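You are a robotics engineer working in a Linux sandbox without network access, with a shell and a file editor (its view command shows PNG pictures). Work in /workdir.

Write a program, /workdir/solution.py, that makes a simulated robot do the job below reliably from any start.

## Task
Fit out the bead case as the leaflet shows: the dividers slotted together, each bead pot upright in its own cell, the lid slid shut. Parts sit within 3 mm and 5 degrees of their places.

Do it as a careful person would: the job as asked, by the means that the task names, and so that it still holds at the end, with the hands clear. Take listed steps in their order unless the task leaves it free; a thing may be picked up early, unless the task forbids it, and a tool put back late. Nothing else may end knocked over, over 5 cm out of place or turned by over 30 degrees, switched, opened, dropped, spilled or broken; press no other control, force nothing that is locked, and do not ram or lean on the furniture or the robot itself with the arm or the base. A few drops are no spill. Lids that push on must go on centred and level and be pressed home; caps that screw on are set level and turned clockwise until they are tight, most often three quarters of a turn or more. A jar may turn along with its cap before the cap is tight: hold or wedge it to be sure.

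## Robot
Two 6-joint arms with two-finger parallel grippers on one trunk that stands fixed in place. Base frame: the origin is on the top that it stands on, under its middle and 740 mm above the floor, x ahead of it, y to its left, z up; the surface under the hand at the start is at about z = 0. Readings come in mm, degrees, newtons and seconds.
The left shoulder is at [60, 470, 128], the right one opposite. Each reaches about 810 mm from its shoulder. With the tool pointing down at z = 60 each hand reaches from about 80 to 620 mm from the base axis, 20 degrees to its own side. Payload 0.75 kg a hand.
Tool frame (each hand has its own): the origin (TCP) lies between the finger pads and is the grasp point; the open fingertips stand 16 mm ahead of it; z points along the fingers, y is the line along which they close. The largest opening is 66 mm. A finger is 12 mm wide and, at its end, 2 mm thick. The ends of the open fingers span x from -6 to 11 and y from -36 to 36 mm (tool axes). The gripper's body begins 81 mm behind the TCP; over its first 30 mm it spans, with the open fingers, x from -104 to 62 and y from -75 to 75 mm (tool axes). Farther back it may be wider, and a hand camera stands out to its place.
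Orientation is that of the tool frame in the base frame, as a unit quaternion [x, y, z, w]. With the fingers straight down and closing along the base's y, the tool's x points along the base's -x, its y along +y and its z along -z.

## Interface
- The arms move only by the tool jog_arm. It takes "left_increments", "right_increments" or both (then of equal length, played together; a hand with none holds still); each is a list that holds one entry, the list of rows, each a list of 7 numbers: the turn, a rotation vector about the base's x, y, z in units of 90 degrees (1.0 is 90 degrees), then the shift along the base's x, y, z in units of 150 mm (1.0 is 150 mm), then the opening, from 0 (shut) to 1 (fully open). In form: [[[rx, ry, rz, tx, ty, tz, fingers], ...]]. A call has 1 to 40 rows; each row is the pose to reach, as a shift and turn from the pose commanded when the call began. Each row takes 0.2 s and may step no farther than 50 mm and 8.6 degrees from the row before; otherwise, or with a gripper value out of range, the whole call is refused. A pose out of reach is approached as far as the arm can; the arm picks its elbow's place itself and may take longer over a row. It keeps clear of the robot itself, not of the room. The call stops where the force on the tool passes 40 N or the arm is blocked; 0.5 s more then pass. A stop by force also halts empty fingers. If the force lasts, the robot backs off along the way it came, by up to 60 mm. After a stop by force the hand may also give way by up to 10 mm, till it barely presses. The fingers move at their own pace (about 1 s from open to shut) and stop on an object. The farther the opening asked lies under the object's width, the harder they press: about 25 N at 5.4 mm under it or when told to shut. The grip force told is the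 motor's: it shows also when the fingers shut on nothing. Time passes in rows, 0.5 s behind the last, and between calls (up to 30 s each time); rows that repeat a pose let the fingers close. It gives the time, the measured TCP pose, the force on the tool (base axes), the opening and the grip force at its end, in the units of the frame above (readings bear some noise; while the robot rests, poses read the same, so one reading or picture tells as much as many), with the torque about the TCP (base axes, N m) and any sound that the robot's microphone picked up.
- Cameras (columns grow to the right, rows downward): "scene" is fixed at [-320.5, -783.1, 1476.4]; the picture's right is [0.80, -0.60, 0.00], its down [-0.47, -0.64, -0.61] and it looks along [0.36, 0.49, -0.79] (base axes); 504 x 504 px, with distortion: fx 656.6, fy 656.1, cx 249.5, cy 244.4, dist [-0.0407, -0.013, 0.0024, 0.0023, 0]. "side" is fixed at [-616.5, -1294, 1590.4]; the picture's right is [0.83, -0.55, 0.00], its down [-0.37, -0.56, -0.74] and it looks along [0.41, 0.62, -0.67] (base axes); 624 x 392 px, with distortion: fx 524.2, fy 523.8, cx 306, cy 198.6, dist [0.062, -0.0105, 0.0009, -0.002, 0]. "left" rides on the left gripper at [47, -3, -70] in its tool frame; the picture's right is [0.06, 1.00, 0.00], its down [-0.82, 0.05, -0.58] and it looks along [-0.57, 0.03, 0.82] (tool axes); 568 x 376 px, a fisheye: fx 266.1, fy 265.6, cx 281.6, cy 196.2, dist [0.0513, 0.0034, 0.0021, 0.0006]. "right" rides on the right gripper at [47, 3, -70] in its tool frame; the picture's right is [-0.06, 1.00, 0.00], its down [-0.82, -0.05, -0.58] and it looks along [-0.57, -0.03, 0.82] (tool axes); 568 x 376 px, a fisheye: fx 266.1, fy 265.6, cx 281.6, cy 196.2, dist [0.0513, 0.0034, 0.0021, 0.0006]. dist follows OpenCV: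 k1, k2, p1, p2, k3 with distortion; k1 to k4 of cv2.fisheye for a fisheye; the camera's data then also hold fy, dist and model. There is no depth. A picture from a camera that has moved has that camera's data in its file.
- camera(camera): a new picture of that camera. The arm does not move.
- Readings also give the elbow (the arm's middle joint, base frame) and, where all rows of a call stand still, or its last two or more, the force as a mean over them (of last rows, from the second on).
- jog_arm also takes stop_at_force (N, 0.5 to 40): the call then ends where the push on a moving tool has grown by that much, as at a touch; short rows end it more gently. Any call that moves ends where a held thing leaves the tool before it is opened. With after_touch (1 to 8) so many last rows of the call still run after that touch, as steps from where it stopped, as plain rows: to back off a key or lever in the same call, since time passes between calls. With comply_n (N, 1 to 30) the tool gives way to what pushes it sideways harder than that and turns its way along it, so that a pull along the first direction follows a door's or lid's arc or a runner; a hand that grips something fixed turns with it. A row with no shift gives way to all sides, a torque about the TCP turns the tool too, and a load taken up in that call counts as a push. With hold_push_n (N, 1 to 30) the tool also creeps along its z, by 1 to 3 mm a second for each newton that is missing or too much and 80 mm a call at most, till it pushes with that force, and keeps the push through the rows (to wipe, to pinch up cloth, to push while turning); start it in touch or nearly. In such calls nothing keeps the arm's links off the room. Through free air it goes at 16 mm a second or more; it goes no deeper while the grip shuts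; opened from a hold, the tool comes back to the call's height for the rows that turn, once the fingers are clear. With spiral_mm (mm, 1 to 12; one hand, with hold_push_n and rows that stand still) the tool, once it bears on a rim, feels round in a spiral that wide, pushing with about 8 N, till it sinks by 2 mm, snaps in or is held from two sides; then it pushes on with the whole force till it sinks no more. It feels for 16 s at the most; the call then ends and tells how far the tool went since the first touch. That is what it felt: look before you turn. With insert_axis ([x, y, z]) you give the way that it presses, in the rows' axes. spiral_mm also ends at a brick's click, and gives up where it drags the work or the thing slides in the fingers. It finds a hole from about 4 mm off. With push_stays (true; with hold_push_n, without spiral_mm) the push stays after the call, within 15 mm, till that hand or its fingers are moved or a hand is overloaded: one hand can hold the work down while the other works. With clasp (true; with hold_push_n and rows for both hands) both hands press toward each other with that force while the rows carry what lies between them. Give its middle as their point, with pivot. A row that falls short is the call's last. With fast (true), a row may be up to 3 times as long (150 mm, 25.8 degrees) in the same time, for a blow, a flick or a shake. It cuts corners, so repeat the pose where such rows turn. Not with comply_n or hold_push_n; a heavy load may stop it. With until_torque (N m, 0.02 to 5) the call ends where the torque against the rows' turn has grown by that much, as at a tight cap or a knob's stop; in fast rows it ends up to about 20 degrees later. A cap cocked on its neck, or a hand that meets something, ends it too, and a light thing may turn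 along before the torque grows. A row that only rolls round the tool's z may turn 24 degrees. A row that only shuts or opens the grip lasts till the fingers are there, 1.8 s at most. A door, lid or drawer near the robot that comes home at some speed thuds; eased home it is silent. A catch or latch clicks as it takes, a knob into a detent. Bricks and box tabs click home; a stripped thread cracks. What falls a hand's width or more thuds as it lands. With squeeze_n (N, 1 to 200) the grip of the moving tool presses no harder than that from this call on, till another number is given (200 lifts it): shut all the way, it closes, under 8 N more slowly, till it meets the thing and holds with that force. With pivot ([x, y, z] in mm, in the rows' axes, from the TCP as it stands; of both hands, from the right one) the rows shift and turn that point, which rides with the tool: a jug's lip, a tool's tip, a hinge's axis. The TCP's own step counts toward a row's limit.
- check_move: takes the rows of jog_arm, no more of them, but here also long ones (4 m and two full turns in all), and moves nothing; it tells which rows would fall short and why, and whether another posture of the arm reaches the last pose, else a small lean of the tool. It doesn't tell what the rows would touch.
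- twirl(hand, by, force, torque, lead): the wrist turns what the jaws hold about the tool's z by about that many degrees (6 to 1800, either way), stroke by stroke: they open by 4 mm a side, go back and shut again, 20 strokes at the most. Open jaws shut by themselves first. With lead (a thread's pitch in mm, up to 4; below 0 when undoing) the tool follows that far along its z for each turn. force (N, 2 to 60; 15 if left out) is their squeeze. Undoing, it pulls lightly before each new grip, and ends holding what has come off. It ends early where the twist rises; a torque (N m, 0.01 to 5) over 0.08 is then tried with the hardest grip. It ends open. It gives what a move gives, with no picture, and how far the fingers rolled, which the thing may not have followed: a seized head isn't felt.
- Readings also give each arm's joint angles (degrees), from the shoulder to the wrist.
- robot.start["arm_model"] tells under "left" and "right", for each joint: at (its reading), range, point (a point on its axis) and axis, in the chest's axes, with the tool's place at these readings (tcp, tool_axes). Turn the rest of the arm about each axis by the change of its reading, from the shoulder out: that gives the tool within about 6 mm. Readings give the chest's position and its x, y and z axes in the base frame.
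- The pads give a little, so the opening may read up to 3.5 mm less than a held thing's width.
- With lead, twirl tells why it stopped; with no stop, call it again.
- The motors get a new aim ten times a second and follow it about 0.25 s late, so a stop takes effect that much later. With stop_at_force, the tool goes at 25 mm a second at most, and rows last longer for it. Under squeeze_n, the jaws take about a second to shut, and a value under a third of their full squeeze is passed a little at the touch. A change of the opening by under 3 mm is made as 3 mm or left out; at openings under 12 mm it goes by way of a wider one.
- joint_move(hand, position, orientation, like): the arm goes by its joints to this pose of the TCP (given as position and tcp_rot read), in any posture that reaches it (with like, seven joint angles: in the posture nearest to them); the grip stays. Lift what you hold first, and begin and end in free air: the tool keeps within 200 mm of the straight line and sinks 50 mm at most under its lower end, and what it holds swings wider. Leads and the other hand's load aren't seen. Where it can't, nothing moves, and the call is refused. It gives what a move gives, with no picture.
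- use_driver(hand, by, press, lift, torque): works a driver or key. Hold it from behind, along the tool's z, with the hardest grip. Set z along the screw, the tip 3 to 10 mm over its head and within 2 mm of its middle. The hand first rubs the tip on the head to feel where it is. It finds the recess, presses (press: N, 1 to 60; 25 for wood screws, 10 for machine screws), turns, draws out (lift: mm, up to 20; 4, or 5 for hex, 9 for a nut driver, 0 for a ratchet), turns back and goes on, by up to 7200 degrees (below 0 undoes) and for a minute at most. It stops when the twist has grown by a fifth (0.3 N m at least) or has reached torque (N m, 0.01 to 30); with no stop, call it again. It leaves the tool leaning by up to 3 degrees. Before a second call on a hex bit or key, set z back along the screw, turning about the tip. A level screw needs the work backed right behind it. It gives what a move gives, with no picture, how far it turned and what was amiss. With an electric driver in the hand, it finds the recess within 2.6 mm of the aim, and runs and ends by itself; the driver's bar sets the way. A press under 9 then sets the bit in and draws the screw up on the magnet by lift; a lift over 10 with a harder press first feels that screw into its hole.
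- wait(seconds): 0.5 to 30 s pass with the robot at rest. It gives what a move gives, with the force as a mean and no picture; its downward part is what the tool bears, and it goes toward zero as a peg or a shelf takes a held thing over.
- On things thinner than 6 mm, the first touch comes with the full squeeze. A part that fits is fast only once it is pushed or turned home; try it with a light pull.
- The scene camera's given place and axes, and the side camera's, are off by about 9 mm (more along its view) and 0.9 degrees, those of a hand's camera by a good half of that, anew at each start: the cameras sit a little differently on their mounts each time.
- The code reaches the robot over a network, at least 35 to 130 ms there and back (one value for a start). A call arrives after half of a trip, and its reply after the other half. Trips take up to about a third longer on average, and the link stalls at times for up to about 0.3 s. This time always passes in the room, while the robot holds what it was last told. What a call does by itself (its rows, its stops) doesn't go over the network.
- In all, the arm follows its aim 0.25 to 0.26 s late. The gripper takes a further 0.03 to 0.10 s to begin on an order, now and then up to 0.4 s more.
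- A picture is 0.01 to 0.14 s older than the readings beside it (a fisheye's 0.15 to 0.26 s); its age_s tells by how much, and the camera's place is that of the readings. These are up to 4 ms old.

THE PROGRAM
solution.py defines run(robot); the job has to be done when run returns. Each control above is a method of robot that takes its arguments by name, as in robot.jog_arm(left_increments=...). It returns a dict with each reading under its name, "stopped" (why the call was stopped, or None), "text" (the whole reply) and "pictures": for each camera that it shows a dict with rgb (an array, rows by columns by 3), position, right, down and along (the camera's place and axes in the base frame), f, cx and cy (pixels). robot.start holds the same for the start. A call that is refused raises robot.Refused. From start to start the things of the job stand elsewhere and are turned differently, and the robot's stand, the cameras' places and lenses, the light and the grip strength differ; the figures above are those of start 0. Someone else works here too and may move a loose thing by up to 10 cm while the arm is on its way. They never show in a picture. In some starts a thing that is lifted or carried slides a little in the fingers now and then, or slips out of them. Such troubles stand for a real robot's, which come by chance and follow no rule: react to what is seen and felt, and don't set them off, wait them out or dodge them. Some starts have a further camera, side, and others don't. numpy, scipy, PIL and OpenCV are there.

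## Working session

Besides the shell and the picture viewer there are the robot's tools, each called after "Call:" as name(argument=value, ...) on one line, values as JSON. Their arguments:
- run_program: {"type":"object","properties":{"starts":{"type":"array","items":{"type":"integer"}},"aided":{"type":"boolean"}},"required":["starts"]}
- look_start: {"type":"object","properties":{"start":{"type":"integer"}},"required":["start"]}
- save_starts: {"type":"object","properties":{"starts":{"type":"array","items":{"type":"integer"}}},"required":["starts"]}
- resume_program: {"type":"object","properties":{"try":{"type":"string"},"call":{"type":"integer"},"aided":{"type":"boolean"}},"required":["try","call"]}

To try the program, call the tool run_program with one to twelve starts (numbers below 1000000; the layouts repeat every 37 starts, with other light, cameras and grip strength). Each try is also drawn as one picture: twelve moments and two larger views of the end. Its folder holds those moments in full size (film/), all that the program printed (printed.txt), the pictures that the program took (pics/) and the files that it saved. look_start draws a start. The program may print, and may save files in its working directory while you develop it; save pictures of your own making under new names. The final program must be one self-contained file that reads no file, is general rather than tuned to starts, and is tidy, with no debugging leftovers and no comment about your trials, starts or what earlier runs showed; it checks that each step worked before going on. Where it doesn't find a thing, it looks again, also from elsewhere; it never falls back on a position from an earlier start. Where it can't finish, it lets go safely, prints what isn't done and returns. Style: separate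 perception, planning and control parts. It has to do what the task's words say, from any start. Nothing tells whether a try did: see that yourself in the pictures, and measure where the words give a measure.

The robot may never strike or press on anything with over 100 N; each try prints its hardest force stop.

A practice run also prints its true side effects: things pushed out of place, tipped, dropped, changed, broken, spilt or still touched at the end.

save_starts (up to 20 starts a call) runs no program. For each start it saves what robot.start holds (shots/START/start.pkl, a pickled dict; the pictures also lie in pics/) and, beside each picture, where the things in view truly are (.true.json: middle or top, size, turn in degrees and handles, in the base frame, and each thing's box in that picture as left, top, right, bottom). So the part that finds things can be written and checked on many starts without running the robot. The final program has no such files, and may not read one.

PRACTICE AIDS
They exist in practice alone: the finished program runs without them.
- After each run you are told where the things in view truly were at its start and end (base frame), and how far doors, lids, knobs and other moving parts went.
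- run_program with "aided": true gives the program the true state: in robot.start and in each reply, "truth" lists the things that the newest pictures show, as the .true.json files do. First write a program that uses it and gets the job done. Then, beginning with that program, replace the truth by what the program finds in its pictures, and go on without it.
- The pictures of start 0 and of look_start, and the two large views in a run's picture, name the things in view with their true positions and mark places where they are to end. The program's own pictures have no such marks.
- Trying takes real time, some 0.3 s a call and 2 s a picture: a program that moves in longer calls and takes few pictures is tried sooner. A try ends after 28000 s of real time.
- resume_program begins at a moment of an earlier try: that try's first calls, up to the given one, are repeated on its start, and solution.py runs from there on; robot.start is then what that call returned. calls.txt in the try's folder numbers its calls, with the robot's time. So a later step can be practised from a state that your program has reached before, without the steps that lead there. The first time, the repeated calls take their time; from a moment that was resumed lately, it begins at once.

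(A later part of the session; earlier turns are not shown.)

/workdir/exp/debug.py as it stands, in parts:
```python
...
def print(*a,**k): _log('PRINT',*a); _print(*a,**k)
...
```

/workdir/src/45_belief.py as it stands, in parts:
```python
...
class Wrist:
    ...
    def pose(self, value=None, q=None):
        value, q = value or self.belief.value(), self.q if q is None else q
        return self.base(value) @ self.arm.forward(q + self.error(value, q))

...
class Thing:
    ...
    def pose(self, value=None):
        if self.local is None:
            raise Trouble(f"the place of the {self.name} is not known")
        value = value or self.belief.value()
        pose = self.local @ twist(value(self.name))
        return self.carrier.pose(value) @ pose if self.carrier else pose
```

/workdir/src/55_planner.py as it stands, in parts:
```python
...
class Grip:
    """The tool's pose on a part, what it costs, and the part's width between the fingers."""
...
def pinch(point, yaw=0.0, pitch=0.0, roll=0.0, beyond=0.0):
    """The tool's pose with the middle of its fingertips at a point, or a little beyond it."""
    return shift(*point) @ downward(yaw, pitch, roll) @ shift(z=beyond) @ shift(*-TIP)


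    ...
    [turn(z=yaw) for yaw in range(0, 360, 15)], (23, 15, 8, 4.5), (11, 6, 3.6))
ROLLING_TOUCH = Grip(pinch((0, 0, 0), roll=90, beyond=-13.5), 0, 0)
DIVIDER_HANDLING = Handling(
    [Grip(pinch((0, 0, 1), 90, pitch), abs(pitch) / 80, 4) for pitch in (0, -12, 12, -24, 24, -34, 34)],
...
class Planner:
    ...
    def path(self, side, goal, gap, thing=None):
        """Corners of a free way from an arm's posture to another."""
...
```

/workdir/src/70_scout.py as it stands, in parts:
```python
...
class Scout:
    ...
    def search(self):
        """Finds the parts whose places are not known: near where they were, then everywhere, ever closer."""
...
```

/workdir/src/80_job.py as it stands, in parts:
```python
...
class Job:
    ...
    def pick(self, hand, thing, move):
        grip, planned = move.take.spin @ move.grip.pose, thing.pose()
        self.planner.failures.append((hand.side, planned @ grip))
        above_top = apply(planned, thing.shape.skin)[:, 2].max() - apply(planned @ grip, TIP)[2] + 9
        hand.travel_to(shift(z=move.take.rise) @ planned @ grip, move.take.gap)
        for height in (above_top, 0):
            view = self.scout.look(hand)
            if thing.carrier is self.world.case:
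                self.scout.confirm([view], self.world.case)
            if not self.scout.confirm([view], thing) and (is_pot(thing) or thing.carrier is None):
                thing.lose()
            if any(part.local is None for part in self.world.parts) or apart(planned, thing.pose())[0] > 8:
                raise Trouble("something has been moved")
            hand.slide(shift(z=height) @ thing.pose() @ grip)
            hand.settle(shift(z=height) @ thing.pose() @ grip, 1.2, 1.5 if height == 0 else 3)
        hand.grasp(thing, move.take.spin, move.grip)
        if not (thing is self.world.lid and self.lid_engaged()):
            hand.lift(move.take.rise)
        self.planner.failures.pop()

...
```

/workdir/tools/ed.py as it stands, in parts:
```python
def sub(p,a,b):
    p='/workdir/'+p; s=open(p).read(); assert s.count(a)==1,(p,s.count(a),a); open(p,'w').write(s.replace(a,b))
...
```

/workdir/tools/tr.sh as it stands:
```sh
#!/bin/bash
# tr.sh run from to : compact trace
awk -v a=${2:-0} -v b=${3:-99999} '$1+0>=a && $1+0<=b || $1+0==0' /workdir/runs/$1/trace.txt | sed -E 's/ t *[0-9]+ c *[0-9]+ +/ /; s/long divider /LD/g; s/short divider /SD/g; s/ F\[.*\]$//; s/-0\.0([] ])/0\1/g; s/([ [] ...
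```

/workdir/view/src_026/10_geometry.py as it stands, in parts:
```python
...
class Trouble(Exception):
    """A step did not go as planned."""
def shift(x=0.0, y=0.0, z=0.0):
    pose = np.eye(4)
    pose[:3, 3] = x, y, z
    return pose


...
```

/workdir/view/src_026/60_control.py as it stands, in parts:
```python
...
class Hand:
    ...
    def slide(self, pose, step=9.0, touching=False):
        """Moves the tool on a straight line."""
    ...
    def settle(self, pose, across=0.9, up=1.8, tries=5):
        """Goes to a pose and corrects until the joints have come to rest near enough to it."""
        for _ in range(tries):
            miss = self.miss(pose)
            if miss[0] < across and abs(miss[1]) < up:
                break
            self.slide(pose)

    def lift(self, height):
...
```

```bash
cd /workdir && cat > /tmp/pk.py <<'E'
import glob,re,numpy as np
rows=[]
for f in sorted(glob.glob('runs/02[567]_*/trace.txt')):
    inpick=False; seq=[]
    for l in open(f):
        if 'ROUTE' in l: inpick=True; seq=[]; name=l.split('ROUTE')[1][:16]
        elif inpick and ' slide ' in l:
            m=re.search(r'miss\[(\S+) (\S+)\].*F\[(\S+) (\S+) (\S+)\]',l); seq.append(tuple(map(float,m.groups())))
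        elif inpick and ('fingers' in l or 'PRINT' in l):
            inpick=False
            if seq: rows.append((f.split('/')[1],l.split()[0],name,seq))
ups=np.array([s[1] for r in rows for s in r[3]]); ac=np.array([s[0] for r in rows for s in r[3]])
print(len(rows),len(ups),np.percentile(ups,[0,1,5,50,95,99,99.5,100]),np.percentile(ac,[50,95,99,99.5,100]))
for r in rows:
    if max(s[1] for s in r[3])>3.8 or max(s[0] for s in r[3])>3.8: print(r[0],r[1],r[2],[(s[0],s[1]) for s in r[3]])
E
python3 /tmp/pk.py
```

```text
601 1915 [-11.     -2.886  -1.7    -0.1     2.13   11.     11.643  15.3  ] [0.9 2.2 3.1 3.3 4.3]
025_start85 241  short divider 2 [(0.7, -2.3), (1.2, 3.9), (0.4, 1.9), (1.0, 1.3)]
025_start94 356  blue pot right  [(0.9, -0.2), (1.8, 4.5), (0.7, 0.5)]
026_start110 319  orange pot left [(0.9, -0.4), (1.5, -1.0), (0.8, -0.7), (1.5, 0.8), (0.6, 0.6), (2.9, 6.3), (3.1, 6.4), (3.3, 6.4), (3.5, 6.2)]
026_start110 334  orange pot left [(1.2, -1.3), (1.3, 0.2), (0.9, -1.1), (4.3, -3.5), (1.5, 0.7), (1.2, -1.0)]
026_start91 198  long divider 2  [(1.6, -0.2), (1.6, 0.4), (1.5, 0.9), (1.2, -0.7), (0.9, -0.3), (0.5, -1.4), (0.7, -2.0), (1.2, -1.3), (1.3, -0.7), (2.0, -0.9), (0.7, 2.1), (0.8, -0.8), (0.3, -0.4), (2.1, -1.6), (0.3, -0.2), (1.4, 0.2), (1.9, 1.4), (1.8, -0.3), (1.6, 1.2), (0.6, 0.3), (2.3, 11.7), (2.5, 11.9), (2.5, 12.0), (2.8, 11.8), (2.9, 11.6)]
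026_start91 756  lid right grip[ [(0.4, 4.2), (0.4, -1.3), (1.2, -1.4)]
027_start118 477  blue pot left g [(2.6, -2.4), (1.6, -0.0), (1.5, -0.9), (1.3, 1.0), (0.7, 0.0), (3.0, 5.6), (2.5, 5.7), (2.8, 4.7), (2.5, 4.6), (2.3, 4.5), (2.3, 4.5)]
027_start118 527  blue pot left g [(0.6, -2.7), (2.7, 7.0), (1.8, 6.7), (2.0, 6.7), (1.9, 6.6), (1.8, 6.5), (1.8, 6.4)]
027_start121 411  orange pot left [(1.1, 1.0), (0.8, 10.7), (1.0, 10.7), (1.3, 10.5), (1.3, 10.5), (1.4, 10.5), (1.4, 10.4)]
027_start121 436  orange pot left [(1.5, -4.0), (1.3, -1.9), (1.5, -1.1), (1.2, -0.8), (1.2, 5.0), (1.1, 4.8), (0.9, 4.7), (0.8, 4.7), (0.7, 4.7), (0.7, 4.5)]
027_start121 518  orange pot left [(0.8, -0.7), (0.9, 4.5), (1.5, 4.5), (1.3, 4.5), (1.4, 4.5), (1.4, 4.5), (1.5, 4.4)]
027_start143 443  purple pot left [(0.9, 11.1), (1.1, 11.0), (1.2, 11.0), (1.2, 10.9), (1.1, 10.9), (1.1, 11.0)]
027_start143 461  purple pot left [(1.1, 11.2), (1.0, 11.1), (1.0, 11.2), (0.8, 11.2), (0.8, 11.2), (0.8, 11.2)]
027_start143 529  purple pot left [(0.9, -1.7), (3.1, 15.3), (3.4, 15.2), (3.5, 15.1), (3.6, 15.1), (3.7, 15.1), (4.0, 15.3)]
027_start143 594  purple pot left [(0.6, 9.4), (0.7, 9.5), (0.7, 9.5), (0.8, 9.5), (0.9, 9.5), (0.9, 9.4)]
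027_start145 344  orange pot left [(0.6, -1.2), (0.3, 5.4), (0.5, 5.6), (0.8, 5.6), (1.0, 5.4), (1.1, 5.3), (1.2, 5.5)]
```

```bash
cd /workdir && tools/tr.sh 026_start91 150 262 | grep -v "see case" | tail -75; echo; tools/tr.sh 026_start110 275 350 | grep -v "see case"
```

```text
176 slide r to[365 -148 74] miss[0.8 -0.8] gap2.7
178 see LD2 0.78 l0.77,r0.80 [62.6 -242.3 44.4] rot[0.2 0 -0.1] TRUE[63 -244 45] yaw0 tilt1
179 slide r to[365 -148 74] miss[0.3 -0.4] gap2.7
180 slide r to[365 -148 64] miss[2.1 -1.6] gap2.7
182 see LD2 0.74 l0.74,r0.75 [61.8 -243.2 34.0] rot[-0.1 0.1 -0.1] TRUE[62 -244 34] yaw0 tilt0
183 slide r to[365 -148 64] miss[0.3 -0.2] gap2.7
184 slide r to[365 -148 53] miss[1.4 0.2] gap2.7
186 see LD2 0.77 l0.75,r0.81 [62.2 -243.1 24.1] rot[0.1 0.1 0.1] TRUE[62 -244 25] yaw0 tilt1
187 slide r to[365 -148 53] miss[1.9 1.4] gap2.7
188 slide r to[365 -148 53] miss[1.8 -0.3] gap2.7
189 slide r to[365 -148 53] miss[1.6 1.2] gap2.7
190 slide r to[365 -148 53] miss[0.6 0.3] gap2.7
191 slide r to[365 -148 42] miss[2.3 11.7] gap2.7
193 see LD2 0.76 l0.76,r0.76 [64.1 -241.2 23.7] rot[0.2 -0.7 -0.1] TRUE[65 -242 24] yaw0 tilt1
194 slide r to[366 -148 42] miss[2.5 11.9] gap2.7
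195 slide r to[366 -148 42] miss[2.5 12.0] gap2.7
196 slide r to[366 -148 42] miss[2.8 11.8] gap2.7
197 slide r to[366 -148 42] miss[2.9 11.6] gap2.7
198 fingers 14 -> 13.9
199 slide r to[367 -147 120] miss[0.6 -0.8] gap13.9
201 see LD2 0.75 l0.77,r0.72 [65.2 -240.7 23.5] rot[0.1 -0.1 0] TRUE[66 -242 24] yaw0 tilt0
201 ROUTE LD2 right grip[0.00 0.21 -0.98] take(c0.06 gap24 room15.7) to[274 93 31] lean0 leave(c0.11 gap15 room14.0)
202 travel l at[323 433 279] q[8 -16 97 0 99 8] gap65.9
203 travel r at[367 -148 111] q[42 14 94 9 64 -52] gap23.7
204 see LD2 0.83 r0.83 [65.2 -240.7 23.6] rot[0.1 0.1 0] TRUE[66 -242 24] yaw0 tilt0
205 slide r to[367 -148 75] miss[3.3 -5.6] gap23.7
206 slide r to[367 -148 75] miss[0.3 0.5] gap23.7
207 see LD2 0.86 r0.86 [65.2 -240.8 23.6] rot[0.1 0.2 0] TRUE[66 -242 24] yaw0 tilt0
208 slide r to[367 -148 53] miss[1.5 -2.2] gap23.7
209 slide r to[367 -148 53] miss[0.4 3.0] gap23.7
210 slide r to[367 -148 53] miss[0.7 -0.5] gap23.7
211 fingers 0 -> 2.7
212 slide r to[367 -148 110] miss[0.8 0.5] gap2.7
213 travel r at[274 92 106] q[67 49 37 4 84 -24] gap2.7
214 travel l at[142 193 125] q[88 -22 139 -35 43 10] gap65.9
217 see LD2 0.63 l0.56,r0.70,l0.56,r0.71 [-26.3 -0.6 78.8] rot[-0.7 0.2 -0.2] TRUE[-26 -1 78] yaw0 tilt0
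218 slide r to[274 92 104] miss[1.3 -0.8] gap2.7
220 see LD2 0.62 l0.54,r0.69,l0.56,r0.67 [-26.8 0.3 75.0] rot[0.2 0.5 -0.2] TRUE[-27 0 74] yaw0 tilt0
221 slide r to[274 92 105] miss[1.6 3.4] gap2.7
222 slide r to[274 92 105] miss[1.5 -1.8] gap2.7
223 slide r to[274 92 105] miss[2.4 4.1] gap2.7
224 slide r to[274 92 105] miss[1.6 -2.0] gap2.7
225 slide r to[274 92 96] miss[1.2 -0.9] gap2.7
227 see LD2 0.66 l0.60,r0.73,l0.59,r0.73 [-25.3 -0.9 66.5] rot[-0.1 0 -0.1] TRUE[-25 -1 66] yaw0 tilt1
228 slide r to[274 92 95] miss[1.6 -2.2] gap2.7
229 slide r to[274 92 95] miss[0.8 -4.0] gap2.7
230 slide r to[274 92 95] miss[1.3 -1.9] gap2.7
231 slide r to[274 92 95] miss[0.7 1.5] gap2.7
232 slide r to[274 92 86] miss[1.6 5.4] gap2.7
234 see LD2 0.69 l0.66,r0.73,l0.66,r0.72 [-25.3 0.5 62.9] rot[0.4 -0.1 0.3] TRUE[-25 0 63] yaw0 tilt1
235 slide r to[274 92 87] miss[1.4 -3.1] gap2.7
236 slide r to[274 92 87] miss[1.5 -3.0] gap2.7
237 slide r to[274 92 87] miss[0.7 -2.0] gap2.7
238 slide r to[274 92 87] miss[0.7 1.9] gap2.7
239 slide r to[274 92 79] miss[0.7 -5.2] gap2.7
241 see LD2 0.64 l0.45,r0.78,l0.47,r0.78 [-26.6 -0.3 45.1] rot[-0.1 0.2 0.2] TRUE[-27 -1 45] yaw0 tilt0
242 slide r to[274 92 79] miss[0.6 -2.0] gap2.7
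243 slide r to[274 92 69] miss[0.3 1.4] gap2.7
245 see LD2 0.63 l0.45,r0.78,l0.45,r0.78 [-26.0 0.6 41.3] rot[0.1 0 0] TRUE[-26 0 41] yaw0 tilt0
246 slide r to[274 92 58] miss[0.7 1.7] gap2.7
248 see LD2 0.66 l0.48,r0.81,l0.50,r0.82 [-25.9 0.8 30.6] rot[-0.1 0 -0.1] TRUE[-26 1 31] yaw0 tilt0
249 slide r to[274 92 47] miss[0.8 1.3] gap2.7
251 see LD2 0.86 l0.80,r0.89 [-26.0 0.6 19.3] rot[0 -0.1 -0.1] TRUE[-26 0 19] yaw0 tilt0
252 fingers 15 -> 14.7
253 slide r to[274 92 111] miss[1.4 -4.4] gap14.7
255 see LD2 0.77 l0.71,r0.83 [-25.7 0.3 18.9] rot[0.1 -0.5 0.1] TRUE[-26 0 19] yaw0 tilt0
255 === FIT SD1
255 ROUTE SD1 right grip[-0.00 -0.21 -0.98] take(c0.14 gap24 room5.9) to[300 63 31] lean0 leave(c0.24 gap15 room8.7)
256 travel l at[322 433 279] q[8 -16 97 0 99 8] gap65.9
257 travel r at[429 -144 111] q[44 35 60 -9 93 -46] gap23.7
258 see SD1 0.65 r0.65,r0.65 [127.4 -242.9 13.9] rot[0 0 0] 
259 slide r to[429 -143 64] miss[0.7 0.5] gap23.7
260 see SD1 0.64 r0.64,r0.65 [127.4 -242.9 13.9] rot[0 0 0] 
261 slide r to[429 -143 42] miss[1.0 1.1] gap23.7
262 fingers 0 -> 2.7

275 see red pot 0.55 l0.55,l0.60,l0.59 [51.8 60.5 87.3] ax[-2.2 -1.0] TRUE[52 61 88] yaw-60 tilt0
276 slide l to[354 51 96] miss[0.3 -0.5] gap34.9
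277 see red pot 0.50 l0.50,l0.66,l0.68 [52.3 59.7 54.7] ax[-0.2 0.1] TRUE[53 60 55] yaw-60 tilt3
278 slide l to[354 51 71] miss[0.8 -1.4] gap34.9
279 slide l to[354 51 71] miss[0.7 -0.1] gap34.9
280 slide l to[354 51 65] miss[1.2 1.1] gap34.9
281 slide l to[354 51 65] miss[1.3 1.0] gap34.9
282 slide l to[354 51 65] miss[1.3 1.0] gap34.9
283 slide l to[354 51 65] miss[1.0 1.1] gap34.9
284 fingers 41 -> 40.9
285 slide l to[355 51 129] miss[1.2 -2.2] gap40.9
286 see red pot 0.62 l0.62,l0.63 [52.7 58.7 25.2] ax[0 0] TRUE[53 59 25] yaw-61 tilt0
286 === FIT orange pot
287 travel l at[249 378 125] q[40 -4 122 -15 92 -113] gap65.9
288 adopt orange pot 0.52 2 [-57.7 416.9 6.0] ax[-4.2 57.1]
288 cap 3.6
295 ROUTE orange pot left grip[0.00 1.00 -0.00] take(c0.01 gap62 room15.0) to[99 144 18] lean90 leave(c0.08 gap50 room16.1)
296 travel l at[248 412 112] q[18 -26 138 -0 68 23] gap61.9
297 see orange pot 0.51 l0.51,l0.53 [-57.5 417.5 5.0] ax[-3.8 57.2] TRUE[-58 418 6] yaw-88 tilt90
298 slide l to[249 412 60] miss[0.7 0.5] gap61.9
299 see orange pot 0.53 l0.53,l0.57 [-57.0 417.9 4.0] ax[-3.2 57.2] TRUE[-58 418 6] yaw-88 tilt90
300 slide l to[249 413 30] miss[0.8 -0.1] gap61.9
301 fingers 0 -> 38.9
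302 slide l to[250 413 110] miss[1.1 -0.2] gap38.9
303 travel l at[102 147 110] q[82 -0 114 -1 68 113] gap38.9
304 see orange pot 0.57 l0.36,l0.48,l0.57 [-205.5 148.8 90.4] ax[-27.2 50.4] TRUE[-206 152 87] yaw-59 tilt89
304 PRINT Trying the orange pot again: the orange pot sits otherwise in the fingers than planned
306 ROUTE orange pot left grip[0.01 1.00 0.02] take(c0.00 gap0 room0.0) to[99 144 18] lean90 leave(c0.08 gap50 room9.3)
307 travel l at[103 148 105] q[82 1 114 -1 68 115] gap38.9
308 see orange pot 0.56 l0.56,l0.57,l0.58 [-205.4 150.2 84.9] ax[-28.4 49.8] TRUE[-206 154 82] yaw-57 tilt87
309 slide l to[102 147 55] miss[0.9 -0.4] gap38.9
310 see orange pot 0.61 l0.61,l0.63 [-205.3 149.0 35.1] ax[-28.2 49.9] TRUE[-206 153 31] yaw-57 tilt87
311 slide l to[102 147 55] miss[1.5 -1.0] gap38.9
312 slide l to[102 147 55] miss[0.8 -0.7] gap38.9
313 slide l to[102 147 55] miss[1.5 0.8] gap38.9
314 slide l to[102 147 30] miss[0.6 0.6] gap38.9
315 slide l to[102 147 24] miss[2.9 6.3] gap38.9
316 slide l to[102 147 24] miss[3.1 6.4] gap38.9
317 slide l to[102 147 24] miss[3.3 6.4] gap38.9
318 slide l to[102 147 24] miss[3.5 6.2] gap38.9
319 fingers 50 -> 50.8
320 slide l to[102 145 110] miss[0.5 -0.5] gap50.8
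321 see orange pot 0.59 l0.59,l0.58 [-205.7 148.4 3.6] ax[-29.9 48.9] TRUE[-207 150 6] yaw-59 tilt90
323 travel l at[125 150 124] q[69 14 97 16 96 -107] gap65.9
324 adopt orange pot 0.52 2 [-206.7 147.9 5.0] ax[-30.8 48.3]
324 cap 4.5
324 ROUTE orange pot left grip[0.71 0.00 -0.71] take(c0.27 gap58 room12.9) to[357 -5 37] lean0 leave(c0.38 gap46 room3.3)
325 travel l at[84 162 105] q[105 -18 146 -64 36 -83] gap58.0
326 see orange pot 0.54 l0.54,l0.54 [-206.8 148.2 4.5] ax[-30.4 48.5] TRUE[-207 150 6] yaw-59 tilt90
327 slide l to[85 163 53] miss[1.2 -1.3] gap58.0
328 slide l to[85 163 53] miss[1.3 0.2] gap58.0
329 slide l to[85 163 53] miss[0.9 -1.1] gap58.0
330 see orange pot 0.56 l0.56,l0.57 [-207.3 147.9 3.3] ax[-30.5 48.5] TRUE[-207 150 6] yaw-59 tilt90
331 slide l to[84 162 25] miss[4.3 -3.5] gap58.0
332 slide l to[84 162 25] miss[1.5 0.7] gap58.0
333 slide l to[84 162 25] miss[1.2 -1.0] gap58.0
334 fingers 0 -> 34.4
335 slide l to[84 163 104] miss[2.5 -0.4] gap34.4
338 travel l at[352 -4 125] q[71 27 83 -49 52 82] gap34.4
339 see orange pot 0.57 l0.57,l0.57,l0.57 [52.1 0.2 87.0] ax[-0.2 -0.2] TRUE[49 1 88] yaw194 tilt2
340 slide l to[351 -4 93] miss[1.8 -1.5] gap34.4
341 see orange pot 0.47 l0.47,l0.48,l0.49 [50.0 0.3 53.7] ax[0.3 -0.2] TRUE[47 1 54] yaw194 tilt2
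342 slide l to[351 -4 93] miss[0.8 -1.7] gap34.4
343 slide l to[351 -4 93] miss[2.1 1.7] gap34.4
344 slide l to[351 -4 93] miss[1.0 -1.2] gap34.4
345 slide l to[351 -4 68] miss[1.0 -1.1] gap34.4
346 slide l to[351 -4 68] miss[1.1 -1.9] gap34.4
347 slide l to[351 -4 68] miss[0.8 -1.3] gap34.4
348 slide l to[351 -4 68] miss[2.4 -2.6] gap34.4
349 slide l to[351 -4 68] miss[1.7 -1.7] gap34.4
350 slide l to[351 -4 62] miss[1.1 1.0] gap34.4
```

```bash
cd /workdir && python3 - <<'E'
import sys; sys.path.insert(0,'tools')
from ed import sub
sub('src/55_planner.py','ROLLING_TOUCH = Grip(pinch((0, 0, 0), roll=90, beyond=-13.5), 0, 0)\n','')
sub('src/60_control.py','''        """Goes to a pose and corrects until the joints have come to rest near enough to it."""
        for _ in range(tries):
            miss = self.miss(pose)
            if miss[0] < across and abs(miss[1]) < up:
                break
            self.slide(pose)
''','''        """Corrects until the joints rest near enough to a pose; False if something holds the hand up."""
        for _ in range(tries):
            miss = self.miss(pose)
            if miss[0] < across and abs(miss[1]) < up:
                break
            self.slide(pose)
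            if min(miss[1], self.miss(pose)[1]) > 5:
                return False
        return True
''')
sub('src/80_job.py','''            hand.settle(shift(z=height) @ thing.pose() @ grip, 1.2, 1.5 if height == 0 else 3)
''','''            if not hand.settle(shift(z=height) @ thing.pose() @ grip, 1.2, 1.5 if height == 0 else 3):
                raise Trouble("the fingers land on something")
''')
E
cat tools/t_plan.py | head -60; export OMP_NUM_THREADS=1; tools/mk.sh -
```

```text
exec(open('/workdir/tools/t_pot.py').read().split("if __name__")[0])
from multiprocessing import Pool
def ideal(s):
    st=pickle.load(open(f'shots/{s}/start.pkl','rb')); cy,tr=truth0(s); w=World({h:Arm(h,st) for h in SIDES}); w.note(st); P=Planner(w,lambda side,qs,gap: min(w.wrists[side].arm.foot_room(q) for q in qs)>3); d=level_doubt(1,1)
    w.case.put(shift(305,cy,12),d); w.board.put(shift(325,cy-30,12),d); P.explored=True
    for t,x in zip(w.long+w.short,(62,94,126,158)): t.put(shift(305+x,cy-245,26),d); P.note_stand(t)
    w.lid.put(shift(257,cy-245,20),d); P.note_stand(w.lid)
    for t in w.pots: t.put(truepose(w,tr[t.name.replace(' ',' bead ')],cy),d)
    for h in SIDES: w.wrists[h].note(P.rest(h),66)
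    return w,P
def gs(g):
    z=g[:3,2]; return '%d/%d'%(round(np.degrees(np.arctan2(-z[0]-(z[1] if abs(g[1,0])>.5 else 0),-z[2]))),round(np.degrees(np.arcsin(g[2,1]))))
def one(s):
    w,P=ideal(s); c=w.case.pose(); out=['%d'%s]; t0=time.time()
    steps=[(t,p,[c@x for x in sl[k+1:]]) for ts,sl in((w.long,LONG_SLOTS),(w.short,SHORT_SLOTS)) for k,(t,p) in enumerate(zip(ts,sl))]+[(t,p,None) for t,p in zip(w.pots,CELLS)]+[(w.lid,LID_SHUT,[])]
    for t,p,ws in steps:
        o=t.name[:2]+':'
        for n in range(5):
            try:
                t1=time.time(); T=c@p; m=P.route(t,T,P.pot_waystations(t) if ws is None else ws); dt=time.time()-t1; wr=w.wrists[m.side]
                a=t.pose()@m.take.spin@m.grip.pose; b=m.pose@m.leave.spin@m.grip.pose
                q=P.reach(m.side,shift(z=m.take.rise)@a,0); n1=len(P.path(m.side,q,m.take.gap)); wr.note(P.reach(m.side,a,0),30); t.put(t.pose(),np.ones(6),wr); wr.note(q,30)
                q=P.reach(m.side,shift(z=m.leave.rise)@b,0); n2=len(P.path(m.side,q,35,t)); wr.note(q,30); t.put(m.pose,np.ones(6)); P.path(m.side,P.rest(m.side),66); wr.note(P.rest(m.side),66)
                o+='%s%s[%.0f,%.0f]'%(m.side[0].upper(),gs(m.grip.pose).replace('0/0','') if gs(m.grip.pose)=='0/0' else gs(m.grip.pose),min(m.take.room,9),min(m.leave.room,9))+('t%.0f'%dt if dt>8 else '')
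                if m.pose is T: break
                o+='>(%d,%d%s)'%(*m.pose[:2,3],'*' if lean(m.pose)>45 else '')
            except Trouble as e: o+=' FAIL %s'%e; t.put(c@p,np.ones(6)); [w.wrists[h].note(P.rest(h),66) for h in SIDES]; break
        out.append(o)
    print(*out,'T%.0f'%(time.time()-t0),flush=True)
if __name__=='__main__': Pool(2).map(one,[int(s) for s in sys.argv[1:]],1)
2353 solution.py
```

```bash
cd /workdir && python3 - <<'E'
import glob,collections
c=collections.defaultdict(list)
for d in sorted(glob.glob('runs/02[3-7]_start*')):
    s=int(d.split('start')[1].split('_')[0]); c[s%37].append(d[5:8]+':%d'%s)
for k in range(37): print(k,c[k],end=' | ')
E
```

```text
0 ['024:37', '027:111'] | 1 ['025:75', '027:112'] | 2 [] | 3 [] | 4 ['024:41'] | 5 ['024:42', '027:116'] | 6 ['025:80'] | 7 ['025:81', '027:118'] | 8 [] | 9 ['023:9', '024:46'] | 10 ['025:84', '027:121'] | 11 ['025:85', '026:85'] | 12 ['025:86', '027:123'] | 13 [] | 14 ['024:51'] | 15 ['025:89'] | 16 ['027:127'] | 17 ['025:91', '026:91'] | 18 ['024:55', '027:129'] | 19 ['025:93', '026:93'] | 20 ['025:94'] | 21 ['025:95'] | 22 ['025:96', '027:133'] | 23 ['024:60'] | 24 ['026:98'] | 25 ['024:62'] | 26 ['026:100'] | 27 ['024:64', '027:138'] | 28 ['026:102'] | 29 ['026:103'] | 30 ['026:104'] | 31 ['026:105'] | 32 ['026:106', '027:143'] | 33 ['024:70'] | 34 ['024:71', '027:145'] | 35 ['026:109'] | 36 ['024:73', '026:110'] | 
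```

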